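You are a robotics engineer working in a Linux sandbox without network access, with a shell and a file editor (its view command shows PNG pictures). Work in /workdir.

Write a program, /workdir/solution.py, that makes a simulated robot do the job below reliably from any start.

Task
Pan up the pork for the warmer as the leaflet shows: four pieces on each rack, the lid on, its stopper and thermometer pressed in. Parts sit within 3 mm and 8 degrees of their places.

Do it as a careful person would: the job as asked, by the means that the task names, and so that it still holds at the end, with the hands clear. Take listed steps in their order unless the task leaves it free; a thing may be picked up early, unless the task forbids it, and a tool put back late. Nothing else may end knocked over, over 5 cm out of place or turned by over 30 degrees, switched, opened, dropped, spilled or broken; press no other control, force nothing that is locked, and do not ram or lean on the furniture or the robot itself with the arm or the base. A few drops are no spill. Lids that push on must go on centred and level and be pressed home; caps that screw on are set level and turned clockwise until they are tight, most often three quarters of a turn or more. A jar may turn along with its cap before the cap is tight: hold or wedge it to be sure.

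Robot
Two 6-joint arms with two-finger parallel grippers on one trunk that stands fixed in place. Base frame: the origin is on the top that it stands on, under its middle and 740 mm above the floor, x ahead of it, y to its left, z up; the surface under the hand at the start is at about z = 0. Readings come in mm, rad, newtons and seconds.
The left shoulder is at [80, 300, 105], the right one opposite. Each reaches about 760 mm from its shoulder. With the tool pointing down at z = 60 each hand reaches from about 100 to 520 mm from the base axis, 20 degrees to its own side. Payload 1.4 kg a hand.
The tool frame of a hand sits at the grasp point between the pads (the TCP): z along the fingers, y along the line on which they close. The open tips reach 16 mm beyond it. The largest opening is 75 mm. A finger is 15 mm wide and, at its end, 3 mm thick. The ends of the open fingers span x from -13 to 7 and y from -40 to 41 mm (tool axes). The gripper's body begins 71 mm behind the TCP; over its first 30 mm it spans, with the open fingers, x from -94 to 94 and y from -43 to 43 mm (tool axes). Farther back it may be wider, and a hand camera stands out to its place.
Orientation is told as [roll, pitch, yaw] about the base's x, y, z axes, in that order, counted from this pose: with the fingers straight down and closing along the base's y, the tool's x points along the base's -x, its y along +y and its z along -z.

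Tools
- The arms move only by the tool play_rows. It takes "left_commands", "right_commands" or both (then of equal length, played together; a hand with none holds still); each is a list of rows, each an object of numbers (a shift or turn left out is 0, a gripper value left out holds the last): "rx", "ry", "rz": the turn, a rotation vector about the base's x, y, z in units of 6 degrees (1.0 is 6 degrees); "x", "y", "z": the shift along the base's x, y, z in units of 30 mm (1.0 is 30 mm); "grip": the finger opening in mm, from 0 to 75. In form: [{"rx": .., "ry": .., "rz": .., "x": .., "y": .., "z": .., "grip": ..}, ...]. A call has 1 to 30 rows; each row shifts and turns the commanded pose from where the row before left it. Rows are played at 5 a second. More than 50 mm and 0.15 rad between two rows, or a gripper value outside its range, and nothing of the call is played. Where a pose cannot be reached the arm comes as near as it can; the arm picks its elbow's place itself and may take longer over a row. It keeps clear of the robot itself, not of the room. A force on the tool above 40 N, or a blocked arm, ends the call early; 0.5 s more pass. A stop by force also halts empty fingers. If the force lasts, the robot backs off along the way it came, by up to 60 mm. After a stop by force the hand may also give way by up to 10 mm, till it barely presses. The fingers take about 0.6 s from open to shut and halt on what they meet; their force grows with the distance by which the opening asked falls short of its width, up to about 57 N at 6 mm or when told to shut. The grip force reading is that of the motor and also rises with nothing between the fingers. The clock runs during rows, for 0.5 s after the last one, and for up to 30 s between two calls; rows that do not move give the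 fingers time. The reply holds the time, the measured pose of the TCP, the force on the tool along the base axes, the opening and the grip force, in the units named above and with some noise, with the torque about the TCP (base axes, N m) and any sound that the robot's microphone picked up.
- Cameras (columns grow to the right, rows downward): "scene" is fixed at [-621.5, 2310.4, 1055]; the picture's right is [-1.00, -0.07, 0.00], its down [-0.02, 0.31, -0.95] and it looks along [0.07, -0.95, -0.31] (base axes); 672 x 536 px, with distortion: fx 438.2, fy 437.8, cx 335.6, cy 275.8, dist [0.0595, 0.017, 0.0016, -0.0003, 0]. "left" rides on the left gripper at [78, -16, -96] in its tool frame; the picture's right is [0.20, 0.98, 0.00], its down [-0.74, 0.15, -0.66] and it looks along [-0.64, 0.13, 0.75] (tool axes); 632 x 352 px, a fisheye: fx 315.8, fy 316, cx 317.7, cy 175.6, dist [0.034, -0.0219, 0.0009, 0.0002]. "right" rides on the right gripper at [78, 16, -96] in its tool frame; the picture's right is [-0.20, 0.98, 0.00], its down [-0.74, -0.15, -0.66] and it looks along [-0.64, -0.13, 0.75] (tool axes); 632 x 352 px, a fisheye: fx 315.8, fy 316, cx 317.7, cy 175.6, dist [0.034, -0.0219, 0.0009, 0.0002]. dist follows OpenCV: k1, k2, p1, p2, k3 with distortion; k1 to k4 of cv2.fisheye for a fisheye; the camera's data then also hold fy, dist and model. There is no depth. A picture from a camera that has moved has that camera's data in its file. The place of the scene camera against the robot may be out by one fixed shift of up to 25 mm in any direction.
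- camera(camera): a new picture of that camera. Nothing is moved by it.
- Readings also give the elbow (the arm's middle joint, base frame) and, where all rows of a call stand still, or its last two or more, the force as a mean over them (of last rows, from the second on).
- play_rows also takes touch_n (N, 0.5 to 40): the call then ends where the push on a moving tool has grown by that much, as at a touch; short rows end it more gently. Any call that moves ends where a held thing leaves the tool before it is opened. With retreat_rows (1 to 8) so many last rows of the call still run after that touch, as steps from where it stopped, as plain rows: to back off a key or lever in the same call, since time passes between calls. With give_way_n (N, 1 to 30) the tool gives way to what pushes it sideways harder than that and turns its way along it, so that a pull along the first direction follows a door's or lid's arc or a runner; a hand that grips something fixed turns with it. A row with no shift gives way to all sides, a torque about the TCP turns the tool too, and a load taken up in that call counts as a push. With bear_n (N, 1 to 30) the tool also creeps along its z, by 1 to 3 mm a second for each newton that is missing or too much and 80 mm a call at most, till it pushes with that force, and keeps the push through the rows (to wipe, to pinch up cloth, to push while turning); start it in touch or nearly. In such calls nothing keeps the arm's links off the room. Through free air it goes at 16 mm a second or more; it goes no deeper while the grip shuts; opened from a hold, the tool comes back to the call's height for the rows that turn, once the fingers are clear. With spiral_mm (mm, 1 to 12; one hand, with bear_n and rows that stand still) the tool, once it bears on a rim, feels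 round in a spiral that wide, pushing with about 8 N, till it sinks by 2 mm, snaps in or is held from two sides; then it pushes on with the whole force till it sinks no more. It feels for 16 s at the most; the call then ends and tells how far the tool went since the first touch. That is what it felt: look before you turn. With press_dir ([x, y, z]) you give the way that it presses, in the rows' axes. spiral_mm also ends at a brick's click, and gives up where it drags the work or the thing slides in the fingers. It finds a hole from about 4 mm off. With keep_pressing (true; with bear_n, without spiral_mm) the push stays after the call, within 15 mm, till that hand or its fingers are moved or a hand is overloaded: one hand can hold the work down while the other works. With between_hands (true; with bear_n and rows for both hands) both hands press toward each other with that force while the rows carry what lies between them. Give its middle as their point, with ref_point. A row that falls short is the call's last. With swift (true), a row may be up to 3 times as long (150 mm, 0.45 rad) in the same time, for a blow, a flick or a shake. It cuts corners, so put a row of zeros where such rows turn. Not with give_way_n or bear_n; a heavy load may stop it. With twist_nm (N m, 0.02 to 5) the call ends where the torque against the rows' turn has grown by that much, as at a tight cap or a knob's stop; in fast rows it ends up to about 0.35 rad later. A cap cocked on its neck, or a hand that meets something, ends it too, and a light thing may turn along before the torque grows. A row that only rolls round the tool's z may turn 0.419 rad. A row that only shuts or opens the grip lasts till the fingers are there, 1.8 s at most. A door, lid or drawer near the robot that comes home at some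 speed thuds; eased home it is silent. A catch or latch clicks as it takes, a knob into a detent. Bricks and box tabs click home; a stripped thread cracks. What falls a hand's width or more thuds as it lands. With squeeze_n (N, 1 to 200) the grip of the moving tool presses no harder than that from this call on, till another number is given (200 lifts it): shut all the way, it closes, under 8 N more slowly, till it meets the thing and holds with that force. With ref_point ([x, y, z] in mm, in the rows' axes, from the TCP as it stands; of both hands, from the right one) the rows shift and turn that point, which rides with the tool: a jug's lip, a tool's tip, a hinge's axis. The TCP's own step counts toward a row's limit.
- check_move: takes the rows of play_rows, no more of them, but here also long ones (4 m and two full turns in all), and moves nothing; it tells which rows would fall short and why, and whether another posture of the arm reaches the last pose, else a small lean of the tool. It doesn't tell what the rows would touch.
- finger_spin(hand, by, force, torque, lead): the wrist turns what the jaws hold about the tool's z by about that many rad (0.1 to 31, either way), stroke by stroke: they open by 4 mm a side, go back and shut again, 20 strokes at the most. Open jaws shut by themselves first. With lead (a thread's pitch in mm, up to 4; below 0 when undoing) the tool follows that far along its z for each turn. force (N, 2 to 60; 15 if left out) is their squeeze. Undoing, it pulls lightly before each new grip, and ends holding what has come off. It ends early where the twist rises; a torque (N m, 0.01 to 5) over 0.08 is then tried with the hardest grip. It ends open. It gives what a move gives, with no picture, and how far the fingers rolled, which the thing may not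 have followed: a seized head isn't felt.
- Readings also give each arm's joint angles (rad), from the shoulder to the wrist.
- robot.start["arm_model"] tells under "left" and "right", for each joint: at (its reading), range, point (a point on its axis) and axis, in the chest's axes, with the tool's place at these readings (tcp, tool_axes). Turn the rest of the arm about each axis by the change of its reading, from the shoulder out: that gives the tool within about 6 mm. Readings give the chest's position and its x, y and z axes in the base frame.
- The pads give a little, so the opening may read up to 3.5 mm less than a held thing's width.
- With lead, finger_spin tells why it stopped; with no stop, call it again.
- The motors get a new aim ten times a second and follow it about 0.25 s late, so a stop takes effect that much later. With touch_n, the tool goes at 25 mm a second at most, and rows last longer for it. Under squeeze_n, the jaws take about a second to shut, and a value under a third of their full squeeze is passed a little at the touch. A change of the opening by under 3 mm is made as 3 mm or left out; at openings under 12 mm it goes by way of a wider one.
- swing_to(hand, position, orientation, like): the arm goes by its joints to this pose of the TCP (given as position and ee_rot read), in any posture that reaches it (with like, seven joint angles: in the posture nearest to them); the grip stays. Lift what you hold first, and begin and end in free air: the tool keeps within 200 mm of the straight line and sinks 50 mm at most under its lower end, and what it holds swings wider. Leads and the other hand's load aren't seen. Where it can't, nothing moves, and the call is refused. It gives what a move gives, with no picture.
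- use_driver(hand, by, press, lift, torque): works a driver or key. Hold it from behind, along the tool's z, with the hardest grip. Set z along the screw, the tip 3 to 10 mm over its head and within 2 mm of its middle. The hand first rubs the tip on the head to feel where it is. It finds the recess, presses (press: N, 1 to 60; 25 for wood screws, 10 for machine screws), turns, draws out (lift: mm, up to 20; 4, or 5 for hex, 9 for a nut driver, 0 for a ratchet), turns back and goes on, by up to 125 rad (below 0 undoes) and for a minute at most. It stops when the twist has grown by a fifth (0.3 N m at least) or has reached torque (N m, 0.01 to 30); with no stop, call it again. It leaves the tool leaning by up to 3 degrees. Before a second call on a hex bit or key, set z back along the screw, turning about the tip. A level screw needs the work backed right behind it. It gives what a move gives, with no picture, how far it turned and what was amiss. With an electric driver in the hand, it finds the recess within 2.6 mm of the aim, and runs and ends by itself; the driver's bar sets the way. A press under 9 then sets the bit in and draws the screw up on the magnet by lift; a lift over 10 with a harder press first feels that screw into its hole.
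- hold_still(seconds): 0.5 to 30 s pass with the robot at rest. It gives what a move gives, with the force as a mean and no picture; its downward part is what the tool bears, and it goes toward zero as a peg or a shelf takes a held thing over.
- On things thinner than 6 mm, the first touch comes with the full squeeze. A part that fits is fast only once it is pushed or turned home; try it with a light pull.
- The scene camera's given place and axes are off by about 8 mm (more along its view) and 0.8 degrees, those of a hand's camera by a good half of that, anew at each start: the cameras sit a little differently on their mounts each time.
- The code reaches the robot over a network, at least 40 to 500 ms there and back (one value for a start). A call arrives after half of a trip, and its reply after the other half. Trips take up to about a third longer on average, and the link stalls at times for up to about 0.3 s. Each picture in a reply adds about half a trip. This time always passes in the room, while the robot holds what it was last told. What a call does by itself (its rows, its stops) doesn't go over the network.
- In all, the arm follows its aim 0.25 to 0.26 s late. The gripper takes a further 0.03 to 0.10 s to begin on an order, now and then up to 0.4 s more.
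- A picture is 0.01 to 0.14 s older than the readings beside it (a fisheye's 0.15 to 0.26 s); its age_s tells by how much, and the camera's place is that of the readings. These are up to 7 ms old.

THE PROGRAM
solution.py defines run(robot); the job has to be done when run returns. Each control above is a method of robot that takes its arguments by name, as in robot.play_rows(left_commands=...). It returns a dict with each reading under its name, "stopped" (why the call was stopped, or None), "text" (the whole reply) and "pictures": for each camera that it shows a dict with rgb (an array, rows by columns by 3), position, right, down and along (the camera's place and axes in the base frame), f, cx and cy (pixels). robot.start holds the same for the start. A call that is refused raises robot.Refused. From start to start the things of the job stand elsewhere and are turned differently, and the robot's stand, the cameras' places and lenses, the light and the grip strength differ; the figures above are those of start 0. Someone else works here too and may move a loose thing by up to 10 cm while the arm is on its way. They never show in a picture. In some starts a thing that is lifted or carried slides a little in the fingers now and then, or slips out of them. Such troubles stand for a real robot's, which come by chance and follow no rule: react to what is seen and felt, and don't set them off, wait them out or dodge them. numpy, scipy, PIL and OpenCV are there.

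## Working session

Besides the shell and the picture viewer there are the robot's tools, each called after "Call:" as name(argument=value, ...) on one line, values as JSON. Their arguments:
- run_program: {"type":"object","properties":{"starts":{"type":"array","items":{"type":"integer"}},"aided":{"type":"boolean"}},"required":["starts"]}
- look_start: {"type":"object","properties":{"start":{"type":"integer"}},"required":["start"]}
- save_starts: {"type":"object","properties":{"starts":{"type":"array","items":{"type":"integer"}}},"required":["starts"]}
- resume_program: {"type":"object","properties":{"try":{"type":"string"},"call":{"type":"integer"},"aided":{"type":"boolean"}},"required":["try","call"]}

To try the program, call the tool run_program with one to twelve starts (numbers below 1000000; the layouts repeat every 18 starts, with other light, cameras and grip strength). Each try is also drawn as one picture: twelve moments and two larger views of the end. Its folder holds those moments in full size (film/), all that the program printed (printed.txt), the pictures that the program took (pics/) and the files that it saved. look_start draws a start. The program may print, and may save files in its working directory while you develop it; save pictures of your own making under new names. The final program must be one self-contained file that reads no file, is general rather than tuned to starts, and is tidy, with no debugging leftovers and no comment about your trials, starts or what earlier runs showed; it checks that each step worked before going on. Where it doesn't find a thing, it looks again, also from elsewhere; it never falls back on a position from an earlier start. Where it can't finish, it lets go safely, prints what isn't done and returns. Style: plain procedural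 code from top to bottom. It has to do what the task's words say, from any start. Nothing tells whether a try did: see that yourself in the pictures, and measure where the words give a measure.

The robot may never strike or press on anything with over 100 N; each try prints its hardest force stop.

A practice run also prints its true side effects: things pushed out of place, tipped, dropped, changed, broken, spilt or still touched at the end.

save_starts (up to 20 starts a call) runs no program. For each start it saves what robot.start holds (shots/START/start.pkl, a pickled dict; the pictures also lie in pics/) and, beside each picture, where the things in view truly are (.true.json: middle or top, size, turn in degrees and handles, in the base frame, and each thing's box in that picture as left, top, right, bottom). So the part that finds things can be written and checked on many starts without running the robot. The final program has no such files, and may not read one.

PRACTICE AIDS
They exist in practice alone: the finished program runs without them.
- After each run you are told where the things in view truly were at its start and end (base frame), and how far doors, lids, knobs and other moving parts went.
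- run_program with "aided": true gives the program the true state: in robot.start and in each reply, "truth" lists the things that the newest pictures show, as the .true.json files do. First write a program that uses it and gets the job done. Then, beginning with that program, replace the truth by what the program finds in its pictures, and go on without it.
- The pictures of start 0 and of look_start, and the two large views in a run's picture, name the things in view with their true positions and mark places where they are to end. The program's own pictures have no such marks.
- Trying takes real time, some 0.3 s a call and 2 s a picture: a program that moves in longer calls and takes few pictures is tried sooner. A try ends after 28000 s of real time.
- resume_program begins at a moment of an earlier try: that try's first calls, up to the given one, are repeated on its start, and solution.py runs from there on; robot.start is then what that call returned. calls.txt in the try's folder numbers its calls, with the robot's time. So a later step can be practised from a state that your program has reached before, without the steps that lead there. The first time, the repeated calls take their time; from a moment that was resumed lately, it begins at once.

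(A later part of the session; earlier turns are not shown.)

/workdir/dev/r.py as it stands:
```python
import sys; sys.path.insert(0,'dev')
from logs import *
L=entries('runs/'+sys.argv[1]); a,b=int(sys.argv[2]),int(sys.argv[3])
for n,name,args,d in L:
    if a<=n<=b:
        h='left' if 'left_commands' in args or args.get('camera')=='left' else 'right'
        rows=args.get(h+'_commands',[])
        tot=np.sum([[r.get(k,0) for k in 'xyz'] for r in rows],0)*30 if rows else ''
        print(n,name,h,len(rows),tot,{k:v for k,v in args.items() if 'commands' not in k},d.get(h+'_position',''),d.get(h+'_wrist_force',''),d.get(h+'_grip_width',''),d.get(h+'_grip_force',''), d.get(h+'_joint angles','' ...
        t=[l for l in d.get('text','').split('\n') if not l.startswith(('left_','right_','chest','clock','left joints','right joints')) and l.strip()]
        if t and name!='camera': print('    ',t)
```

```bash
cd /workdir; for s in 0 1 3 4 5 7 10 13 15 16; do echo "== $s"; grep -E "PLAN|PRESS|PRINT|TEXT|PLACED|BLOCKED|SEEK|FOLLOW|Error" runs/010_start$s/dev.txt | cut -c1-150 | awk '{k=$3 $4 $5 $6 $7; c[k]++; if (c[k]<=2) print}' | head -22; done
```

```text
== 0
[42 91s] PLAN left lid 4 [619. 206.  -0.] -> [304. 319.  55.]  cost 1.5 lean 44 tilt 35 cpu 44
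[44 128s] PLAN left lid 4 [619. 206.   0.] -> [304. 319.  55.]  cost 1.5 lean 44 tilt 35 cpu 44
[58 160s]   FOLLOW pan 0 False [0. 0. 0.] err [-0.1  0.2 -0. ] yaw 0.1 tilt 0/0
[74 186s] PLACED lid [2.  0.1 0.4] TRUE off [-0.1  3. ] z [55.0, 168.0] yaw -0 tilt 0
[78 198s] PLAN left stopper 15 [ 379. -195.   19.] -> [377. 316. 126.]  cost 2.6 lean 36 tilt -0 cpu 46
[81 206s] PLAN left stopper 15 [ 379. -194.   19.] -> [377. 316. 126.]  cost 2.6 lean 36 tilt -0 cpu 47
[96 240s]   FOLLOW lid 4 False [0. 0. 0.] err [-0.4 -1.9 -1.1] yaw 0.5 tilt 0/0
[109 262s]   TEXT None | ['heard: snap'] [[2.6, 0.7, 15.1]]
[110 265s] PRESS True calls 6 from z 129.7 moved [-1.9 -0.4 -5.5]
[115 272s] PLACED stopper [2.9 0.7 0.2] TRUE off [2.4 1.1] z [125.0, 154.0] yaw 67 tilt 0
[117 277s] PLAN right thermometer 16 [523. -60.   4.] -> [154.  -9.   0.] RELAY cost 5.4 lean 23 tilt -1 cpu 54
[119 288s]   FOLLOW thermometer 16 False [0. 0. 0.] err [1.1 1.1 0.5] yaw 0.0 tilt 2/0
[119 288s] SEEK thermometer err [1.1 1.1 0.5] yaw 0.0 tilt 2/0
[121 291s] PLAN right thermometer 16 [524. -60.   4.] -> [375. 107.   0.] RELAY cost 5.4 lean 20 tilt -2 cpu 60
[123 300s]   FOLLOW thermometer 16 False [0. 0. 0.] err [1.7 0.9 0.3] yaw 0.0 tilt 2/0
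[123 300s] SEEK thermometer err [1.7 0.9 0.3] yaw 0.0 tilt 2/0
[127 307s] PLAN right thermometer 16 [524. -60.   4.] -> [371. 100.   0.] RELAY cost 5.5 lean 19 tilt -2 cpu 67
[129 318s] SEEK thermometer err [1.7 0.9 0.3] yaw 0.0 tilt 2/0
[133 325s] PLAN right thermometer 16 [523. -59.   4.] -> [356.  96.   0.] RELAY cost 5.4 lean 19 tilt -2 cpu 73
[135 333s] SEEK thermometer err [1.4 1.6 0.4] yaw 0.0 tilt 2/0
[141 348s] SEEK thermometer err [1.4 1.6 0.4] yaw 0.0 tilt 2/0
[149 368s] SEEK thermometer err [1.6 0.9 0.7] yaw 0.0 tilt 2/0
== 1
[42 69s] PLAN left lid 4 [597. 310.  -0.] -> [318. 253.  55.]  cost 1.6 lean 39 tilt 28 cpu 45
[44 103s] PLAN left lid 4 [598. 310.  -0.] -> [318. 253.  55.]  cost 1.6 lean 39 tilt 28 cpu 45
[58 126s]   FOLLOW pan 0 False [0. 0. 0.] err [-0.1 -0.3  0. ] yaw -0.1 tilt 0/0
[69 139s] PLACED lid [2.4 1.  0.8] TRUE off [1. 2.] z [55.0, 168.0] yaw -0 tilt 0
[73 149s] PLAN right stopper 15 [ 505. -170.    1.] -> [315. 179. 126.]  cost 2.9 lean 36 tilt 0 cpu 47
[76 158s] PLAN right stopper 15 [ 505. -170.    1.] -> [315. 179. 126.]  cost 2.9 lean 36 tilt 0 cpu 48
[100 192s]   TEXT None | ['heard: snap'] [[-0.4, 1.2, 4.0]]
[101 193s] PRESS True calls 2 from z 131.9 moved [-1.1 -1.  -6.3]
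[106 199s] PLACED stopper [1.3 0.4 0.3] TRUE off [0.5 0.1] z [125.0, 154.0] yaw -38 tilt 0
[108 203s] PLAN left thermometer 16 [572. 113.   1.] -> [316. 327. 112.]  cost 2.1 lean 29 tilt -1 cpu 49
[110 206s]   FOLLOW thermometer 16 False [0. 0. 0.] err [-0.3  0.5  1. ] yaw -0.0 tilt 1/0
[110 206s] SEEK thermometer err [-0.3  0.5  1. ] yaw -0.0 tilt 1/0
[112 208s] PLAN left thermometer 16 [571. 114.   1.] -> [316. 327. 112.]  cost 2.1 lean 29 tilt -1 cpu 49
[114 210s]   FOLLOW thermometer 16 False [0. 0. 0.] err [-0.6  1.   1.1] yaw -0.0 tilt 1/0
[114 210s] SEEK thermometer err [-0.6  1.   1.1] yaw -0.0 tilt 1/0
[118 215s] PLAN left thermometer 16 [572. 113.   1.] -> [316. 327. 112.]  cost 2.1 lean 29 tilt -1 cpu 50
[120 217s] SEEK thermometer err [-0.6  0.7  1.2] yaw -0.0 tilt 1/0
[124 222s] PLAN left thermometer 16 [571. 113.   1.] -> [316. 327. 112.]  cost 2.1 lean 29 tilt -1 cpu 51
[126 224s] SEEK thermometer err [-0.8  0.9  1.2] yaw -0.0 tilt 1/0
[130 228s] SEEK thermometer err [-0.6  0.7  1.3] yaw -0.0 tilt 1/0
[136 237s] SEEK thermometer err [-0.7  1.   1.1] yaw -0.0 tilt 1/0
[142 244s] SEEK thermometer err [-0.6  1.   1.1] yaw -0.0 tilt 1/0
== 3
[42 72s] PLAN left lid 4 [555. 252.   0.] -> [340. 256.  55.]  cost 0.5 lean 28 tilt 28 cpu 46
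[44 106s] PLAN left lid 4 [554. 253.   0.] -> [340. 256.  55.]  cost 0.5 lean 28 tilt 28 cpu 46
[57 124s]   TEXT stopped in row 6 (left hand): the held thing left the tool; the commanded pose is now the measured one | [] [[1.2, 0.2, 0.1]]
[57 124s] PRINT setback: the left arm was stopped: stopped in row 6 (left hand): the held thing left the tool; the commanded pose is now the measured 
[58 125s] PRINT setback: the left arm was stopped: stopped in row 6 (left hand): the held thing left the tool; the commanded pose is now the measured 
[62 130s] PLAN left lid 4 [543. 206.   3.] -> [350. 258.  55.]  cost 0.5 lean 28 tilt -28 cpu 47
[76 155s]   FOLLOW pan 0 False [0. 0. 0.] err [  1.  -10.4   0. ] yaw -0.7 tilt 0/0
[88 170s]   settle 4 BLOCKED [2.  0.9 5. ] [ 1.7 -0.8  1.5] 1.2 deg [0.9, -0.8, -1.9]
[93 176s] PLACED lid [3.7 2.  0.5] TRUE off [ 2.1 -2.9] z [55.0, 168.0] yaw 1 tilt 0
[97 182s] PLAN left lid 4 [353. 257.  56.] -> [351. 257.  55.]  cost 0.5 lean 28 tilt -28 cpu 49
[122 213s] PLACED lid [2.1 1.3 0.2] TRUE off [ 2. -2.] z [55.0, 168.0] yaw 0 tilt 0
[126 219s] PLAN left stopper 15 [426.  39.  19.] -> [355. 331. 126.]  cost 1.6 lean 19 tilt -1 cpu 50
[128 222s] PLAN left stopper 15 [426.  39.  19.] -> [355. 331. 126.]  cost 1.6 lean 19 tilt -1 cpu 50
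[154 259s]   TEXT None | ['heard: snap'] [[0.4, 1.9, 12.9]]
[155 261s] PRESS True calls 5 from z 131.5 moved [-0.7  0.1 -5.5]
[160 266s] PLACED stopper [2.4 1.  0.8] TRUE off [ 0.5 -2. ] z [125.0, 154.0] yaw 51 tilt 0
[162 270s] PRINT setback: no arm can bring the thermometer to its place
[162 270s] PRINT setback: no arm can bring the thermometer to its place
== 4
[42 84s] PLAN left lid 4 [527. 251.   0.] -> [311. 268.  55.]  cost 0.5 lean 28 tilt -28 cpu 45
[44 120s] PLAN left lid 4 [527. 250.  -0.] -> [311. 269.  55.]  cost 0.5 lean 28 tilt -28 cpu 45
[58 143s]   FOLLOW pan 0 False [0. 0. 0.] err [ 0.  -0.4 -0.1] yaw 0.2 tilt 0/0
[69 160s] PLACED lid [0.9 0.6 0.6] TRUE off [ 2.  -0.9] z [55.0, 168.0] yaw 1 tilt 0
[73 167s] PLAN left stopper 15 [603.  28.   2.] -> [314. 343. 126.]  cost 3.3 lean 40 tilt 0 cpu 46
[75 172s] PLAN left stopper 15 [604.  28.   1.] -> [314. 343. 126.]  cost 3.3 lean 40 tilt -0 cpu 47
[85 189s] PRINT setback: the fingers closed to 23 mm on the stopper
[90 199s] PLAN left stopper 15 [605.  28.   0.] -> [314. 343. 126.]  cost 3.6 lean 40 tilt -0 cpu 54
[100 223s] PRINT setback: the fingers closed to 23 mm on the stopper
[105 233s] PLAN left stopper 15 [606.  28.   0.] -> [314. 343. 126.]  cost 4.1 lean 45 tilt 0 cpu 62
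[120 269s] PLAN left stopper 15 [602.  28.  -0.] -> [314. 343. 126.]  cost 4.8 lean 41 tilt -0 cpu 68
[143 314s]   TEXT None | ['heard: snap'] [[-0.8, 0.4, 14.7]]
[144 316s] PRESS True calls 5 from z 127.0 moved [-1.3  0.6 -2.5]
[149 322s] PLACED stopper [1.7 0.4 0.7] TRUE off [-0.5 -0.9] z [125.0, 154.0] yaw -1 tilt 0
[151 328s] PLAN right thermometer 16 [ 651. -152.    2.] -> [310. 196. 112.]  cost 2.5 lean 40 tilt -0 cpu 69
[154 336s]   FOLLOW thermometer 16 False [0. 0. 0.] err [0.6 1.7 1.5] yaw -0.0 tilt 0/0
[154 336s] SEEK thermometer err [0.6 1.7 1.5] yaw -0.0 tilt 0/0
[156 339s]   FOLLOW thermometer 16 False [0. 0. 0.] err [0.6 1.7 1.5] yaw -0.0 tilt 0/0
[158 342s] PLAN right thermometer 16 [ 651. -153.    1.] -> [310. 196. 112.]  cost 2.5 lean 40 tilt -0 cpu 70
[160 346s] SEEK thermometer err [1.3 1.4 1.4] yaw -0.0 tilt 0/0
[166 362s] SEEK thermometer err [1.3 1.2 1.3] yaw -0.0 tilt 0/0
[172 372s] SEEK thermometer err [0.9 0.8 1.6] yaw -0.0 tilt 1/0
== 5
[42 75s] PLAN left lid 4 [549. 252.   0.] -> [324. 249.  55.]  cost 0.5 lean 28 tilt -28 cpu 45
[44 111s] PLAN left lid 4 [550. 252.   0.] -> [324. 248.  55.]  cost 0.5 lean 28 tilt -28 cpu 46
[55 128s]   FOLLOW pan 0 False [0. 0. 0.] err [-0.4 -0.3  0.1] yaw -0.1 tilt 0/0
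[70 147s] PLACED lid [4.  0.8 2.4] TRUE off [1. 1.] z [55.0, 168.0] yaw 0 tilt 0
[74 154s] PLAN left lid 4 [322. 250.  56.] -> [324. 248.  55.]  cost 0.5 lean 27 tilt 27 cpu 47
[96 184s] PLACED lid [3.5 0.8 1.3] TRUE off [-3.  1.] z [55.0, 168.0] yaw -0 tilt 0
[100 193s] PLAN left lid 4 [322. 246.  55.] -> [323. 248.  55.]  cost 0.5 lean 28 tilt 27 cpu 48
[125 226s] PLACED lid [2.7 0.9 1.5] TRUE off [-2.  1.] z [55.0, 168.0] yaw 1 tilt 0
[129 235s] PLAN left stopper 15 [ 384. -219.   20.] -> [321. 321. 125.]  cost 3.2 lean 41 tilt -2 cpu 49
[131 239s] PLAN left stopper 15 [ 385. -219.   20.] -> [321. 321. 125.]  cost 3.3 lean 40 tilt -2 cpu 50
[157 280s]   TEXT None | ['heard: snap'] [[3.4, 0.4, 14.9]]
[158 281s] PRESS True calls 6 from z 130.8 moved [-0.8 -0.9 -5.8]
[163 287s] PLACED stopper [0.5 0.2 0.9] TRUE off [ 0.5 -0.6] z [125.0, 154.0] yaw -40 tilt 0
[165 292s] PLAN left thermometer 16 [552.  44.   2.] -> [323. 174. 113.]  cost 2.0 lean 36 tilt 1 cpu 51
[167 295s]   FOLLOW thermometer 16 False [0. 0. 0.] err [ 0.7 -0.1  1.7] yaw -0.0 tilt 1/0
[167 295s] SEEK thermometer err [ 0.7 -0.1  1.7] yaw -0.0 tilt 1/0
[169 297s]   FOLLOW thermometer 16 False [0. 0. 0.] err [ 0.7 -0.1  1.7] yaw -0.0 tilt 1/0
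[175 308s] PLAN left thermometer 16 [552.  45.   2.] -> [323. 174. 113.]  cost 2.0 lean 36 tilt 1 cpu 52
[177 311s] SEEK thermometer err [0.5 0.5 1.5] yaw -0.0 tilt 1/0
[181 316s] SEEK thermometer err [1.  0.5 1.3] yaw -0.0 tilt 1/0
[187 328s] SEEK thermometer err [1.3 0.6 1.2] yaw -0.0 tilt 1/0
[193 335s] SEEK thermometer err [1.1 0.2 1.3] yaw -0.0 tilt 1/0
== 7
[42 74s] PRINT setback: no arm can bring the lid to its place
[42 74s] PRINT setback: no arm can bring the lid to its place
== 10
[42 71s] PLAN right lid 4 [549. 114.   0.] -> [231. 179.  55.]  cost 1.4 lean 52 tilt 21 cpu 44
[44 107s] PLAN right lid 4 [550. 114.   0.] -> [231. 179.  55.]  cost 1.4 lean 52 tilt 21 cpu 45
[47 117s]   FOLLOW lid 4 False [0. 0. 0.] err [ 0.9 -0.8 -0.8] yaw 0.2 tilt 0/0
[47 117s] PRINT setback: the lid is not seen before the hand
[51 129s] PLAN right lid 4 [549. 114.   1.] -> [231. 179.  55.]  cost 2.0 lean 61 tilt 42 cpu 45
[63 151s]   TEXT stopped in row 6 (right hand): the arm was blocked; the commanded pose is now the measured one | ['stops so far: 1'] [[0.2, 0.4, -4.2
[63 151s] PRINT setback: the right arm was stopped: stopped in row 6 (right hand): the arm was blocked; the commanded pose is now the measured one
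[66 155s]   settle 2 BLOCKED [ 0.  0. 12.] [ 2.1  3.2 11.8] 1.8 deg [2.5, 1.8, -2.4]
[72 168s] PLAN left lid 4 [540. 109.   1.] -> [228. 177.  55.]  cost 2.0 lean 44 tilt 14 cpu 46
[86 192s]   FOLLOW pan 0 False [0. 0. 0.] err [-1.7  2.9  0. ] yaw -0.4 tilt 0/0
[103 213s] PLACED lid [3.2 0.4 0.6] TRUE off [-1.  1.] z [55.0, 168.0] yaw 0 tilt 0
[107 221s]   FOLLOW lid 4 False [0. 0. 0.] err [ 1.6 -1.9 -0.5] yaw -0.0 tilt 0/0
[107 221s] PLAN right lid 4 [228. 175.  55.] -> [229. 178.  55.]  cost 0.6 lean 35 tilt -7 cpu 48
[135 262s] PLACED lid [1.5 1.  0.8] TRUE off [ 1. -1.] z [55.0, 168.0] yaw 0 tilt 0
[143 287s] PLAN right stopper 15 [ 619. -111.    0.] -> [225. 250. 126.]  cost 4.0 lean 44 tilt 0 cpu 55
[145 298s] PLAN right stopper 15 [ 618. -110.    0.] -> [225. 250. 126.]  cost 4.0 lean 44 tilt 0 cpu 62
[170 340s]   TEXT None | ['heard: snap', 'stops so far: 1'] [[0.4, 0.7, 11.2]]
[171 342s] PRESS True calls 4 from z 129.1 moved [-0.   0.6 -4.4]
[176 347s] PLACED stopper [1.4 1.3 0.7] TRUE off [-0.5  2.2] z [125.0, 154.0] yaw 35 tilt 0
[178 352s] PLAN right thermometer 16 [ 605. -172.    0.] -> [232. 104. 113.]  cost 1.5 lean 28 tilt -1 cpu 63
[180 357s]   FOLLOW thermometer 16 False [0. 0. 0.] err [-0.7 -1.1  0.5] yaw 0.0 tilt 1/0
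[180 357s] SEEK thermometer err [-0.7 -1.1  0.5] yaw 0.0 tilt 1/0
== 13
[42 76s] PLAN left lid 4 [491. 141.   0.] -> [266. 181.  55.]  cost 0.5 lean 25 tilt 21 cpu 46
[44 110s] PLAN left lid 4 [491. 141.   0.] -> [266. 181.  55.]  cost 0.5 lean 25 tilt 21 cpu 46
[58 131s]   FOLLOW pan 0 False [0. 0. 0.] err [ 0.3 -1.8 -0.1] yaw -0.0 tilt 0/0
[72 150s] PLACED lid [1.8 1.2 0.9] TRUE off [0. 0.] z [55.0, 168.0] yaw 0 tilt 0
[77 165s] PLAN right stopper 15 [ 392. -290.   20.] -> [381.  -5.   0.] RELAY cost 4.6 lean 9 tilt -0 cpu 56
[79 178s] PLAN right stopper 15 [ 392. -289.   20.] -> [147.  -2.   0.] RELAY cost 4.6 lean 5 tilt -0 cpu 64
[106 228s] PLAN left stopper 15 [147.  -3.  -0.] -> [264. 254. 126.]  cost 1.5 lean 20 tilt -0 cpu 66
[108 233s] PLAN left stopper 15 [148.  -3.   0.] -> [263. 255. 127.]  cost 1.5 lean 20 tilt -0 cpu 67
[134 278s]   TEXT None | ['heard: snap'] [[-1.2, 1.1, 14.1]]
[135 280s] PRESS True calls 5 from z 131.9 moved [-1.9 -0.3 -7. ]
[140 286s] PLACED stopper [1.6 1.3 0.5] TRUE off [-0.5 -0.7] z [125.0, 154.0] yaw -20 tilt 0
[142 289s] PLAN left thermometer 16 [649.  -6.   2.] -> [266. 107. 112.]  cost 3.4 lean 50 tilt -0 cpu 69
[145 298s]   FOLLOW thermometer 16 False [0. 0. 0.] err [-0.2  0.   1.6] yaw -0.0 tilt 2/0
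[145 298s] SEEK thermometer err [-0.2  0.   1.6] yaw -0.0 tilt 2/0
[147 301s] PLAN left thermometer 16 [649.  -5.   1.] -> [266. 107. 112.]  cost 3.4 lean 50 tilt -0 cpu 69
[149 304s]   FOLLOW thermometer 16 False [0. 0. 0.] err [-0.2  0.4  1.5] yaw -0.0 tilt 2/0
[149 304s] SEEK thermometer err [-0.2  0.4  1.5] yaw -0.0 tilt 2/0
[153 309s]   FOLLOW thermometer 16 True [ 1.9  1.3 -3.4] err [ 1.8  1.3 -2. ] yaw -0.0 tilt 1/0
[153 309s] PLAN left thermometer 16 [651.  -4.  -2.] -> [266. 107. 112.]  cost 3.4 lean 49 tilt 0 cpu 70
[155 311s] SEEK thermometer err [ 1.8  1.3 -2. ] yaw -0.0 tilt 1/0
[159 317s] SEEK thermometer err [ 0.4  1.8 -1.1] yaw -0.0 tilt 1/0
[165 325s] SEEK thermometer err [ 0.5  1.3 -0.5] yaw -0.0 tilt 1/0
== 15
[42 71s] PLAN left lid 4 [563. 235.  -0.] -> [318. 239.  55.]  cost 0.5 lean 28 tilt -28 cpu 46
[44 107s] PLAN left lid 4 [562. 235.   0.] -> [319. 239.  55.]  cost 0.5 lean 28 tilt -28 cpu 47
[58 126s]   FOLLOW pan 0 False [0. 0. 0.] err [-0.7  0.2  0.1] yaw -0.1 tilt 0/0
[75 148s] PLACED lid [1.5 0.8 0.1] TRUE off [2. 0.] z [55.0, 168.0] yaw 0 tilt 0
[79 154s] PLAN left stopper 15 [ 323. -193.   19.] -> [319. 313. 127.]  cost 2.1 lean 32 tilt -0 cpu 48
[81 157s] PLAN left stopper 15 [ 323. -194.   19.] -> [319. 313. 127.]  cost 2.1 lean 32 tilt 0 cpu 49
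[106 195s]   TEXT None | ['heard: snap'] [[2.1, 1.5, 15.5]]
[107 196s] PRESS True calls 6 from z 126.7 moved [ 0.2 -1.4 -2.5]
[112 202s] PLACED stopper [0.9 0.6 0.6] TRUE off [ 0.5 -1.2] z [125.0, 154.0] yaw 55 tilt 0
[114 206s] PLAN right thermometer 16 [539. -71.   4.] -> [125. 121.   0.] RELAY cost 5.0 lean 30 tilt -0 cpu 55
[116 215s]   FOLLOW thermometer 16 False [0. 0. 0.] err [ 1.7 -0.9  0.4] yaw -0.0 tilt 2/0
[116 215s] SEEK thermometer err [ 1.7 -0.9  0.4] yaw -0.0 tilt 2/0
[118 218s]   FOLLOW thermometer 16 False [0. 0. 0.] err [ 1.7 -0.9  0.4] yaw -0.0 tilt 2/0
[120 220s] PLAN right thermometer 16 [538. -71.   5.] -> [478.  56.   0.] RELAY cost 4.9 lean 30 tilt -0 cpu 61
[122 228s] SEEK thermometer err [ 1.1 -1.1  0.5] yaw -0.0 tilt 2/0
[124 230s] PLAN right thermometer 16 [539. -71.   4.] -> [160. 109.   0.] RELAY cost 5.0 lean 27 tilt -1 cpu 67
[126 238s] PLAN right thermometer 16 [538. -71.   5.] -> [320. 166. 112.]  cost 3.4 lean 35 tilt -0 cpu 68
[150 278s]   TEXT None | ['heard: snap'] [[0.2, -0.4, 9.1]]
[151 279s] PRESS True calls 4 from z 125.6 moved [  0.1   0.5 -12. ]
[156 285s] PLACED thermometer [0.9 1.1 0.1] TRUE off [ 0.5 -0.9] z [112.0, 151.0] yaw -20 tilt 0
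== 16
[42 70s] PLAN left lid 4 [596. 245.   0.] -> [289. 253.  55.]  cost 0.9 lean 40 tilt 35 cpu 45
[44 106s] PLAN left lid 4 [596. 245.   0.] -> [289. 253.  55.]  cost 0.9 lean 40 tilt 35 cpu 45
[58 128s]   FOLLOW pan 0 False [0. 0. 0.] err [ 0.6 -0.2 -0.1] yaw -0.5 tilt 0/0
[75 148s] PLACED lid [2.4 0.6 0.8] TRUE off [0. 2.] z [55.0, 168.0] yaw 0 tilt 0
[79 158s] PLAN left lid 4 [287. 252.  55.] -> [290. 253.  55.]  cost 0.6 lean 34 tilt -34 cpu 46
[104 187s] PLACED lid [3.1 0.4 0.2] TRUE off [2. 2.] z [55.0, 168.0] yaw -1 tilt 0
[108 193s] PLAN left lid 4 [286. 255.  55.] -> [289. 252.  55.]  cost 0.6 lean 35 tilt -35 cpu 47
[130 218s] PLACED lid [3.6 0.1 0.5] TRUE off [ 3.  -0.1] z [55.0, 168.0] yaw 0 tilt 0
[134 224s] PLAN left lid 4 [287. 255.  55.] -> [288. 252.  55.]  cost 0.6 lean 35 tilt 35 cpu 48
[153 248s] PLACED lid [2.5 0.6 0.5] TRUE off [-2.  2.] z [55.0, 168.0] yaw -0 tilt 0
[157 254s] PLAN right stopper 15 [636. -79.  -0.] -> [288. 177. 125.]  cost 3.3 lean 40 tilt -0 cpu 49
[160 263s] PLAN right stopper 15 [636. -79.  -0.] -> [288. 177. 125.]  cost 3.3 lean 40 tilt -0 cpu 49
[183 296s]   TEXT None | ['heard: snap'] [[1.4, 0.2, 11.0]]
[184 297s] PRESS True calls 4 from z 127.1 moved [-0.6  0.7 -2.2]
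[189 303s] PLACED stopper [0.6 0.2 0.2] TRUE off [-0.5  0.6] z [125.0, 154.0] yaw 46 tilt 0
[191 306s] PLAN left thermometer 16 [621.  14.  -1.] -> [285. 324. 112.]  cost 4.2 lean 36 tilt 0 cpu 55
[193 314s]   FOLLOW thermometer 16 False [0. 0. 0.] err [ 1.3 -0.  -0.9] yaw -0.0 tilt 0/0
[193 314s] SEEK thermometer err [ 1.3 -0.  -0.9] yaw -0.0 tilt 0/0
[195 316s]   FOLLOW thermometer 16 False [0. 0. 0.] err [ 1.3 -0.  -0.9] yaw -0.0 tilt 0/0
[197 319s] PLAN left thermometer 16 [620.  14.  -1.] -> [285. 324. 112.]  cost 4.0 lean 37 tilt -0 cpu 61
[199 327s] SEEK thermometer err [ 0.9  0.1 -0.9] yaw -0.0 tilt 1/0
[201 330s] PLAN left thermometer 16 [620.  14.  -1.] -> [285. 324. 112.]  cost 3.9 lean 37 tilt -0 cpu 67
```

```bash
cd /workdir; sed -n '/^\[51 /,/^\[72 /p' runs/010_start10/dev.txt | cut -c1-200; python3 dev/r.py 010_start10 59 68 j | cut -c1-240;  sed -n '/^\[75 /,/^\[86 /p' runs/010_start4/dev.txt | cut -c1-200; grep -h "look.*thermometer False" runs/010_start{1,4,5}/dev.txt | cut -c1-170 | head -12
```

```text
[51 129s]   look lid:0.9/0.55/1 pan:0.2/0.83/3 hol:0.3/0.66/1 | lid True err [ 0.8 -0.6 -0.1] yaw 0.2 tilt 0/0
[51 129s] INSPECT lid 4 err [ 0.9 -0.8 -0.8] yaw 0.2 tilt 0/0 => err [ 0.8 -0.6 -0.1] yaw 0.2 tilt 0/0
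[51 129s] PLAN right lid 4 [549. 114.   1.] -> [231. 179.  55.]  cost 2.0 lean 61 tilt 42 cpu 45
[54 139s]   look lid:0.6/0.49/6 sto:1.0/0.94/1 the:1.0/0.83/1 hol:0.4/0.76/14 | lid True err [-0.1  0.3  0.1] yaw -0.0 tilt 0/0
[57 143s]   look lid:0.3/0.51/8 sto:1.0/0.92/2 lea:0.4/0.81/2 | None
[60 147s]   settle 3  [ 1.3 -1.7  1. ] [ 0.   0.2 -0.7] 0.4 deg [-0.7, -0.4, -1.1]
[61 148s]   grip (0, 200) 11.8 59.9
[62 149s]   push [4.4 0. ] [0.6 0.4 2.2]
[63 151s]   TEXT stopped in row 6 (right hand): the arm was blocked; the commanded pose is now the measured one | ['stops so far: 1'] [[0.2, 0.4, -4.2]]
[63 151s] PRINT setback: the right arm was stopped: stopped in row 6 (right hand): the arm was blocked; the commanded pose is now the measured one
[63 151s] RECOVER <run_path>.Setback: the right arm was stopped: stopped in row 6 (right hand): the arm was blocked; the commanded pose is now the measured one
[66 155s]   settle 2 BLOCKED [ 0.  0. 12.] [ 2.1  3.2 11.8] 1.8 deg [2.5, 1.8, -2.4]
[67 156s]   grip (44,) 43.7 0.0
[72 168s]   look lid:0.9/0.62/3 pan:0.3/0.73/1 | lid True err [-2.  -0.2  0.3] yaw -0.3 tilt 0/0
59 play_rows right 3 [ 0.19 -0.32 -0.96] {} [552.2, 115.2, 119.4] [0.3, 0.7, -0.2] 43.7 0.0 [0.616, 0.74, 0.0, 1.265, 0.019, 1.422, 0.761]
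60 play_rows right 3 [ 0.36 -0.43  1.  ] {} [553.0, 115.1, 120.1] [-0.7, -0.4, -1.1] 43.7 0.0 [0.616, 0.74, 0.0, 1.264, 0.019, 1.424, 0.757]
61 play_rows right 1 [0. 0. 0.] {'squeeze_n': 200} [553.1, 115.1, 119.4] [-1.1, -0.3, -1.1] 11.8 59.9 [0.616, 0.74, 0.0, 1.269, 0.012, 1.424, 0.757]
62 play_rows right 3 [ 8.05  8.56 49.67] {} [554.0, 115.0, 121.4] [-0.9, -1.4, -4.1] 11.8 60.0 [0.614, 0.738, 0.0, 1.269, 0.007, 1.424, 0.759]
63 play_rows right 6 [-2.19 -1.53 44.92] {} [545.5, 108.0, 122.0] [0.2, 0.4, -4.2] 11.8 60.6 [0.616, 0.749, 0.0, 1.155, 0.229, 1.433, 0.749]
     ['stops so far: 1', 'stopped in row 6 (right hand): the arm was blocked; the commanded pose is now the measured one']
64 hold_still right 0  {'seconds': 0.5} [545.4, 108.1, 122.3] [-0.6, -0.2, -3.7] 11.8 59.4 [0.616, 0.749, 0.0, 1.157, 0.229, 1.433, 0.749]
     ['stops so far: 1']
65 play_rows right 3 [  0.43   0.32 -12.27] {} [547.6, 110.0, 119.9] [1.3, 0.4, -0.3] 11.8 59.8 [0.616, 0.749, 0.0, 1.185, 0.176, 1.431, 0.754]
     ['stops so far: 1']
66 play_rows right 3 [ 1.93  1.53 10.9 ] {} [546.9, 111.3, 121.2] [2.5, 1.8, -2.4] 11.8 59.9 [0.618, 0.745, 0.0, 1.187, 0.171, 1.433, 0.756]
     ['stops so far: 1']
67 play_rows right 1 [0. 0. 0.] {'squeeze_n': 200} [552.2, 113.7, 128.6] [-0.4, -0.1, -2.1] 43.7 0.0 [0.616, 0.747, 0.0, 1.187, 0.131, 1.431, 0.757]
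     ['stops so far: 1']
68 play_rows right 5 [-15.12 -15.03  12.79] {} [538.3, 102.0, 153.4] [2.7, 1.4, 0.2] 43.7 0.1 [0.613, 0.641, 0.0, 1.286, 0.113, 1.424, 0.757]
     ['stops so far: 1']
[75 172s]   look sto:1.0/0.95/3 | stopper True err [1.  0.1 0. ] yaw -0.0 tilt 0/0
[75 172s] INSPECT stopper 15 err [-0.4  0.1  0.9] yaw -0.0 tilt 0/0 => err [1.  0.1 0. ] yaw -0.0 tilt 0/0
[75 172s] PLAN left stopper 15 [604.  28.   1.] -> [314. 343. 126.]  cost 3.3 lean 40 tilt -0 cpu 47
[77 177s]   look sto:1.0/0.93/1 the!:1.0/0.48/3 hol:0.8/0.57/13 | stopper True err [ 1.4  0.3 -0.2] yaw -0.0 tilt 0/0
[80 182s]   look sto:1.0/0.89/1 the:1.0/0.56/4 hol:0.7/0.64/18 | None
[84 188s]   settle 4  [-1.1 -0.   1.1] [-0.8 -0.5 -4.6] 0.2 deg [-0.1, -0.3, -0.9]
[85 189s]   grip (0, 200) 22.9 55.5
[85 189s] PRINT setback: the fingers closed to 23 mm on the stopper
[85 189s] RECOVER <run_path>.Setback: the fingers closed to 23 mm on the stopper
[86 191s]   grip (31,) 30.9 0.1
[110 206s]   look the!:1.0/0.19/10 | thermometer False err [-0.3  0.5  1. ] yaw -0.0 tilt 1/0
[114 210s]   look the!:1.0/0.16/4 | thermometer False err [-0.6  1.   1.1] yaw -0.0 tilt 1/0
[116 212s]   look the!:1.0/0.34/1 hol:0.6/0.75/11 | thermometer False err [-0.6  1.   1.1] yaw -0.0 tilt 1/0
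[120 217s]   look the!:1.0/0.15/6 hol:0.9/0.82/8 | thermometer False err [-0.6  0.7  1.2] yaw -0.0 tilt 1/0
[122 219s]   look the!:1.0/0.28/3 hol:1.0/0.63/15 | thermometer False err [-0.6  0.7  1.2] yaw -0.0 tilt 1/0
[126 224s]   look the!:1.0/0.19/6 | thermometer False err [-0.8  0.9  1.2] yaw -0.0 tilt 1/0
[130 228s]   look the!:1.0/0.14/9 | thermometer False err [-0.6  0.7  1.3] yaw -0.0 tilt 1/0
[132 230s]   look gra:0.2/0.70/4 the!:1.0/0.43/1 hol:0.5/0.80/3 | thermometer False err [-0.7  0.8  1.1] yaw -0.0 tilt 1/0
[136 237s]   look the!:1.0/0.22/7 hol:0.6/0.78/4 | thermometer False err [-0.7  1.   1.1] yaw -0.0 tilt 1/0
[138 239s]   look the!:1.0/0.26/3 hol:0.5/0.77/8 | thermometer False err [-0.7  1.   1.1] yaw -0.0 tilt 1/0
[142 244s]   look the!:1.0/0.19/10 hol:0.6/0.79/3 | thermometer False err [-0.6  1.   1.1] yaw -0.0 tilt 1/0
[144 247s]   look gra:0.2/0.78/1 the!:1.0/0.28/3 hol:0.5/0.81/3 | thermometer False err [-0.6  1.   1.1] yaw -0.0 tilt 1/0
```

```bash
cd /workdir; for s in 0 1 4 15 16; do echo "== $s"; sed -n '/PLAN.*lid/,/INSPECT lid.*TRUE/p' runs/010_start$s/dev.txt | sed '/INSPECT lid.*TRUE/q' | grep -v PLAN | cut -c1-170 | tail -21; done
```

```text
== 0
[44 128s] INSPECT lid 4 err [-0.  -1.3 -1. ] yaw -0.3 tilt 0/0 => err [ 0.1 -1.2 -1. ] yaw -0.3 tilt 0/0
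[46 136s]   look lid:0.6/0.63/9 hol:0.2/0.77/0 | lid True err [ 0.6 -1.6 -1. ] yaw -0.5 tilt 0/0
[49 142s]   look lid:0.4/0.44/8 | None
[53 149s]   settle 4  [-2.2 -1.1 -3. ] [-0.4 -0.6 -0.1] 0.3 deg [-2.0, 0.1, -0.1]
[54 150s]   grip (0, 200) 11.6 56.8
[55 152s]   push [4.4 0. ] [0.2 1.5 2.8]
[58 160s]   held True [0.7 1.4 0.3] [-0.4 -0.3  0.6] err [-0.  -1.6 -1. ] yaw -0.3 tilt 1/1
[58 160s]   FOLLOW pan 0 False [0. 0. 0.] err [-0.1  0.2 -0. ] yaw 0.1 tilt 0/0
[58 160s]   look tal!:0.4/0.38/11 | pan False err [-0.1  0.2 -0. ] yaw 0.1 tilt 0/0
[59 162s]   settle 1  [ 3.8  1.1 -3. ] [ 0.7 -0.9 -1. ] 0.4 deg [0.8, 0.1, -5.0]
[61 165s]   held True [-0.1 -0.1  0.2] [ 0.1  0.  -0. ] err [-0.9 -2.5 -0.7] yaw 0.1 tilt 1/1
[61 165s]   look tal!:0.7/0.38/12 | None
[65 172s]   settle 4  [-1.7  0.   3.3] [ 1.8 -1.  -0.5] 0.1 deg [1.1, -0.8, -4.5]
[69 179s]   settle 3  [-0.5  0.6  0.7] [ 0.   0.1 -0.2] 0.2 deg [-0.4, 0.4, -5.0]
[70 181s]   push [0.  4.4] [ 0.6 -0.7 -0.9]
[71 182s]   grip (44,) 43.5 0.0
[74 186s]   look lid:0.5/0.67/0 | lid True err [-0.  -1.5 -0.9] yaw 0.4 tilt 0/0
[74 186s] PLACED lid [2.  0.1 0.4] TRUE off [-0.1  3. ] z [55.0, 168.0] yaw -0 tilt 0
[76 191s]   look lid:0.9/0.61/4 | lid True err [-0.3 -1.8 -1.4] yaw 0.3 tilt 0/0
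[78 198s]   look lid:0.7/0.62/4 pan:0.2/0.71/1 | lid True err [-0.3 -1.8 -1.1] yaw 0.5 tilt 0/0
[78 198s] INSPECT lid 4 err [-0.  -1.5 -0.9] yaw 0.4 tilt 0/0 => err [-0.3 -1.8 -1.1] yaw 0.5 tilt 0/0 [1.5 0.1 0.2] TRUE off [-0.1  3. ] z [55.0, 168.0] yaw -0 tilt 0
== 1
[44 103s] INSPECT lid 4 err [-0.3 -0.2 -1.1] yaw -0.1 tilt 0/0 => err [-0.7 -0.6 -1.1] yaw -0.1 tilt 0/0
[46 107s]   look lid:0.5/0.64/3 the:0.6/0.69/4 | lid True err [-1.  -0.8 -1. ] yaw -0.1 tilt 0/0
[49 111s]   look lid:0.4/0.44/3 lea:0.4/0.77/3 | None
[53 116s]   settle 4  [-0.7  0.8  4.5] [-0.3  1.1 -0.3] 0.2 deg [0.4, -0.7, 0.1]
[54 117s]   grip (0, 200) 11.8 51.6
[55 119s]   push [4.4 0. ] [0.5 0.2 1.4]
[58 126s]   held True [1.  0.9 0.3] [-0.2 -0.   0.5] err [-2.2 -1.  -1.3] yaw -0.8 tilt 1/1
[58 126s]   FOLLOW pan 0 False [0. 0. 0.] err [-0.1 -0.3  0. ] yaw -0.1 tilt 0/0
[58 126s]   look the!:0.5/0.13/20 | pan False err [-0.1 -0.3  0. ] yaw -0.1 tilt 0/0
[59 128s]   settle 1  [0.3 1.6 4.7] [0.1 1.  0.2] 0.2 deg [-0.1, 1.2, -4.9]
[61 130s]   held True [-0.   0.   0.1] [-0.  0.  0.] err [-1.7 -0.9 -1.7] yaw -0.3 tilt 0/1
[61 130s]   look the:0.8/0.56/5 | None
[62 131s]   settle 1  [-1.5  0.3 -0.6] [-0.1  0.   0.1] 0.2 deg [0.3, 0.9, -4.9]
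[64 134s]   settle 1  [-0.6 -1.  -0.1] [-0.3 -0.4 -0. ] 0.3 deg [0.1, -0.2, -4.8]
[65 135s]   push [0.  4.4] [-1.1  1.2 -2.5]
[66 136s]   grip (44,) 43.7 0.1
[69 139s]   look lid:0.5/0.61/1 | lid True err [-0.8 -0.1 -2. ] yaw -0.3 tilt 1/0
[69 139s] PLACED lid [2.4 1.  0.8] TRUE off [1. 2.] z [55.0, 168.0] yaw -0 tilt 0
[71 145s]   look lid:0.9/0.74/5 | lid True err [-0.7 -0.1 -1.2] yaw 0.1 tilt 1/0
[73 149s]   look low:0.9/0.83/2 lid:0.8/0.78/2 pan:0.2/0.92/0 | lid True err [-0.8 -0.1 -0.9] yaw 0.0 tilt 0/0
[73 149s] INSPECT lid 4 err [-0.8 -0.1 -2. ] yaw -0.3 tilt 1/0 => err [-0.8 -0.1 -0.9] yaw 0.0 tilt 0/0 [2.  0.2 0.5] TRUE off [1. 2.] z [55.0, 168.0] yaw 0 tilt 0
== 4
[44 120s] INSPECT lid 4 err [ 0.2 -0.  -1. ] yaw 0.2 tilt 0/0 => err [ 0.3 -0.3 -1. ] yaw 0.2 tilt 0/0
[46 123s]   look lid:0.5/0.61/2 pan:0.5/0.50/4 | lid True err [ 0.3  0.  -1. ] yaw 0.3 tilt 0/0
[49 128s]   look lid:0.5/0.45/2 pan:0.2/0.59/0 | None
[53 134s]   settle 4  [-1.1  0.6 -2. ] [0.8 0.3 1.9] 0.2 deg [0.5, 0.7, 0.7]
[54 136s]   grip (0, 200) 11.6 55.2
[55 137s]   push [4.4 0. ] [ 0.7 -0.   0.3]
[58 143s]   held True [ 0.2 -1.1 -0. ] [ 0.5 -0.3 -0.7] err [1.  0.8 0.8] yaw 0.4 tilt 0/0
[58 143s]   FOLLOW pan 0 False [0. 0. 0.] err [ 0.  -0.4 -0.1] yaw 0.2 tilt 0/0
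[58 143s]   look  | pan False err [ 0.  -0.4 -0.1] yaw 0.2 tilt 0/0
[59 145s]   settle 1  [ 2.1 -0.   3.9] [-1.2 -0.5 -0.2] 0.3 deg [-0.3, -0.5, -4.3]
[61 148s]   held True [ 0.1 -0.  -0. ] [ 0.   0.  -0.1] err [ 1.5  0.3 -0.5] yaw 0.1 tilt 0/1
[61 148s]   look  | None
[62 150s]   settle 1  [-0.9  0.4 -0.3] [-0.1  0.1  0.6] 0.3 deg [0.5, 0.1, -4.4]
[64 153s]   settle 1  [0.9 0.2 1. ] [0.3 0.6 0.3] 0.3 deg [0.8, 0.4, -4.3]
[65 155s]   push [0.  4.4] [-0.5  0.2 -1. ]
[66 156s]   grip (44,) 43.5 0.0
[69 160s]   look lid:0.4/0.59/0 | lid True err [ 1.  -0.4 -0.5] yaw -0.6 tilt 0/0
[69 160s] PLACED lid [0.9 0.6 0.6] TRUE off [ 2.  -0.9] z [55.0, 168.0] yaw 1 tilt 0
[71 163s]   look lid:0.7/0.59/6 | lid True err [ 1.1  0.  -1.1] yaw -0.5 tilt 1/0
[73 167s]   look lid:0.8/0.51/4 pan:0.2/0.86/2 | lid True err [ 0.9 -0.2 -0.5] yaw -0.5 tilt 1/0
[73 167s] INSPECT lid 4 err [ 1.  -0.4 -0.5] yaw -0.6 tilt 0/0 => err [ 0.9 -0.2 -0.5] yaw -0.5 tilt 1/0 [1.9 0.7 0.8] TRUE off [ 2.  -0.9] z [55.0, 168.0] yaw 1 tilt 0
== 15
[44 107s] INSPECT lid 4 err [-0.2  0.1 -1. ] yaw 0.4 tilt 0/0 => err [ 0.1 -0.2 -1. ] yaw 0.5 tilt 0/0
[46 110s]   look lid:0.6/0.70/3 pan:0.5/0.60/2 | lid True err [ 0.3 -0.  -1. ] yaw 0.4 tilt 0/0
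[49 114s]   look lid:0.5/0.49/6 pan:0.2/0.62/1 | None
[53 119s]   settle 4  [-0.7  0.4 -2.6] [ 0.   0.6 -0.6] 0.2 deg [-0.1, 0.3, 0.8]
[54 120s]   grip (0, 200) 11.5 52.9
[55 121s]   push [4.4 0. ] [ 0.4 -0.   0.2]
[58 126s]   held True [-0.9 -1.2 -0.4] [ 0.5 -0.4  0. ] err [0.8 1.4 1. ] yaw -0.3 tilt 0/0
[58 126s]   FOLLOW pan 0 False [0. 0. 0.] err [-0.7  0.2  0.1] yaw -0.1 tilt 0/0
[58 126s]   look  | pan False err [-0.7  0.2  0.1] yaw -0.1 tilt 0/0
[59 128s]   settle 1  [ 0.5 -1.6  3. ] [-0.8  0.3  0.7] 0.4 deg [-0.4, 0.6, -5.3]
[61 130s]   held True [ 0.4 -0.   0.1] [ 0.   0.2 -0.1] err [3.9 2.1 2. ] yaw 0.2 tilt 0/1
[61 130s]   look  | None
[65 135s]   settle 4  [ 0.2  0.9 -1.1] [0.5 0.  2.1] 0.2 deg [0.5, 0.4, -5.4]
[70 142s]   settle 4  [0.6 0.  0.9] [0.6 0.  0.9] 0.4 deg [-0.4, -0.8, -3.2]
[71 143s]   push [0.  4.4] [-0.3  0.4 -0.8]
[72 145s]   grip (44,) 43.7 0.1
[75 148s]   look lid:0.4/0.60/0 | lid True err [ 1.8  0.5 -0.1] yaw -0.1 tilt 0/0
[75 148s] PLACED lid [1.5 0.8 0.1] TRUE off [2. 0.] z [55.0, 168.0] yaw 0 tilt 0
[77 151s]   look lid:0.9/0.69/3 | lid True err [ 1.8  0.7 -0.3] yaw -0.1 tilt 0/0
[79 154s]   look lid:0.9/0.58/2 pan:0.2/0.92/2 | lid True err [ 1.7  0.5 -0. ] yaw -0.1 tilt 0/0
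[79 154s] INSPECT lid 4 err [ 1.8  0.5 -0.1] yaw -0.1 tilt 0/0 => err [ 1.7  0.5 -0. ] yaw -0.1 tilt 0/0 [1.8 0.9 0.3] TRUE off [2. 0.] z [55.0, 168.0] yaw 0 tilt 0
== 16
[44 106s] INSPECT lid 4 err [-1.1  0.3 -1. ] yaw 0.2 tilt 0/0 => err [-1.  0. -1.] yaw 0.2 tilt 0/0
[46 111s]   look lid:0.5/0.74/6 sto:1.0/0.91/2 the:1.0/0.75/1 hol:0.2/0.43/4 | lid True err [-1.4 -0.8 -1. ] yaw 0.1 tilt 0/0
[49 115s]   look lid:0.4/0.55/2 sto:0.5/0.90/1 the:1.0/0.87/0 | None
[53 120s]   settle 4  [1.4 1.4 2.4] [ 0.9  0.6 -1.5] 0.1 deg [0.5, 0.0, -0.7]
[54 121s]   grip (0, 200) 11.7 53.1
[55 122s]   push [4.4 0. ] [-0.4 -0.8  0.7]
[58 128s]   held True [ 0.4 -0.2 -0.8] [ 0.4 -0.1  0.2] err [-0.1 -2.1  0.8] yaw -0.2 tilt 1/2
[58 128s]   FOLLOW pan 0 False [0. 0. 0.] err [ 0.6 -0.2 -0.1] yaw -0.5 tilt 0/0
[58 128s]   look  | pan False err [ 0.6 -0.2 -0.1] yaw -0.5 tilt 0/0
[59 129s]   settle 1  [ 1.1 -1.9 -0.1] [-0.5 -0.3  0.3] 0.5 deg [-0.3, -0.4, -4.6]
[61 131s]   held True [-0.4  0.   0.1] [-0.  -0.1 -0.2] err [-0.3 -1.5 -0.1] yaw 0.0 tilt 0/1
[61 131s]   look  | None
[65 136s]   settle 4  [-0.5  1.9 -1. ] [-0.7 -0.1 -0.2] 0.2 deg [-0.1, -0.4, -5.5]
[70 142s]   settle 4  [-0.6 -0.5  3.1] [ 0.3 -0.5  0. ] 0.2 deg [-0.4, 0.3, -4.8]
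[71 144s]   push [0.  4.4] [-1.   0.2 -0.7]
[72 145s]   grip (44,) 43.7 0.0
[75 148s]   look lid:0.4/0.72/0 | lid True err [-0.3 -1.3 -1.7] yaw -1.0 tilt 0/0
[75 148s] PLACED lid [2.4 0.6 0.8] TRUE off [0. 2.] z [55.0, 168.0] yaw 0 tilt 0
[77 154s]   look lid:0.7/0.69/9 | lid True err [-0.3 -1.6 -1.4] yaw -0.6 tilt 1/0
[79 158s]   look lid:0.7/0.80/3 | lid True err [-0.3 -1.6 -1.1] yaw -0.4 tilt 1/0
[79 158s] INSPECT lid 4 err [-0.3 -1.3 -1.7] yaw -1.0 tilt 0/0 => err [-0.3 -1.6 -1.1] yaw -0.4 tilt 1/0 [2.6 0.  0.8] TRUE off [0. 2.] z [55.0, 168.0] yaw 1 tilt 0
```

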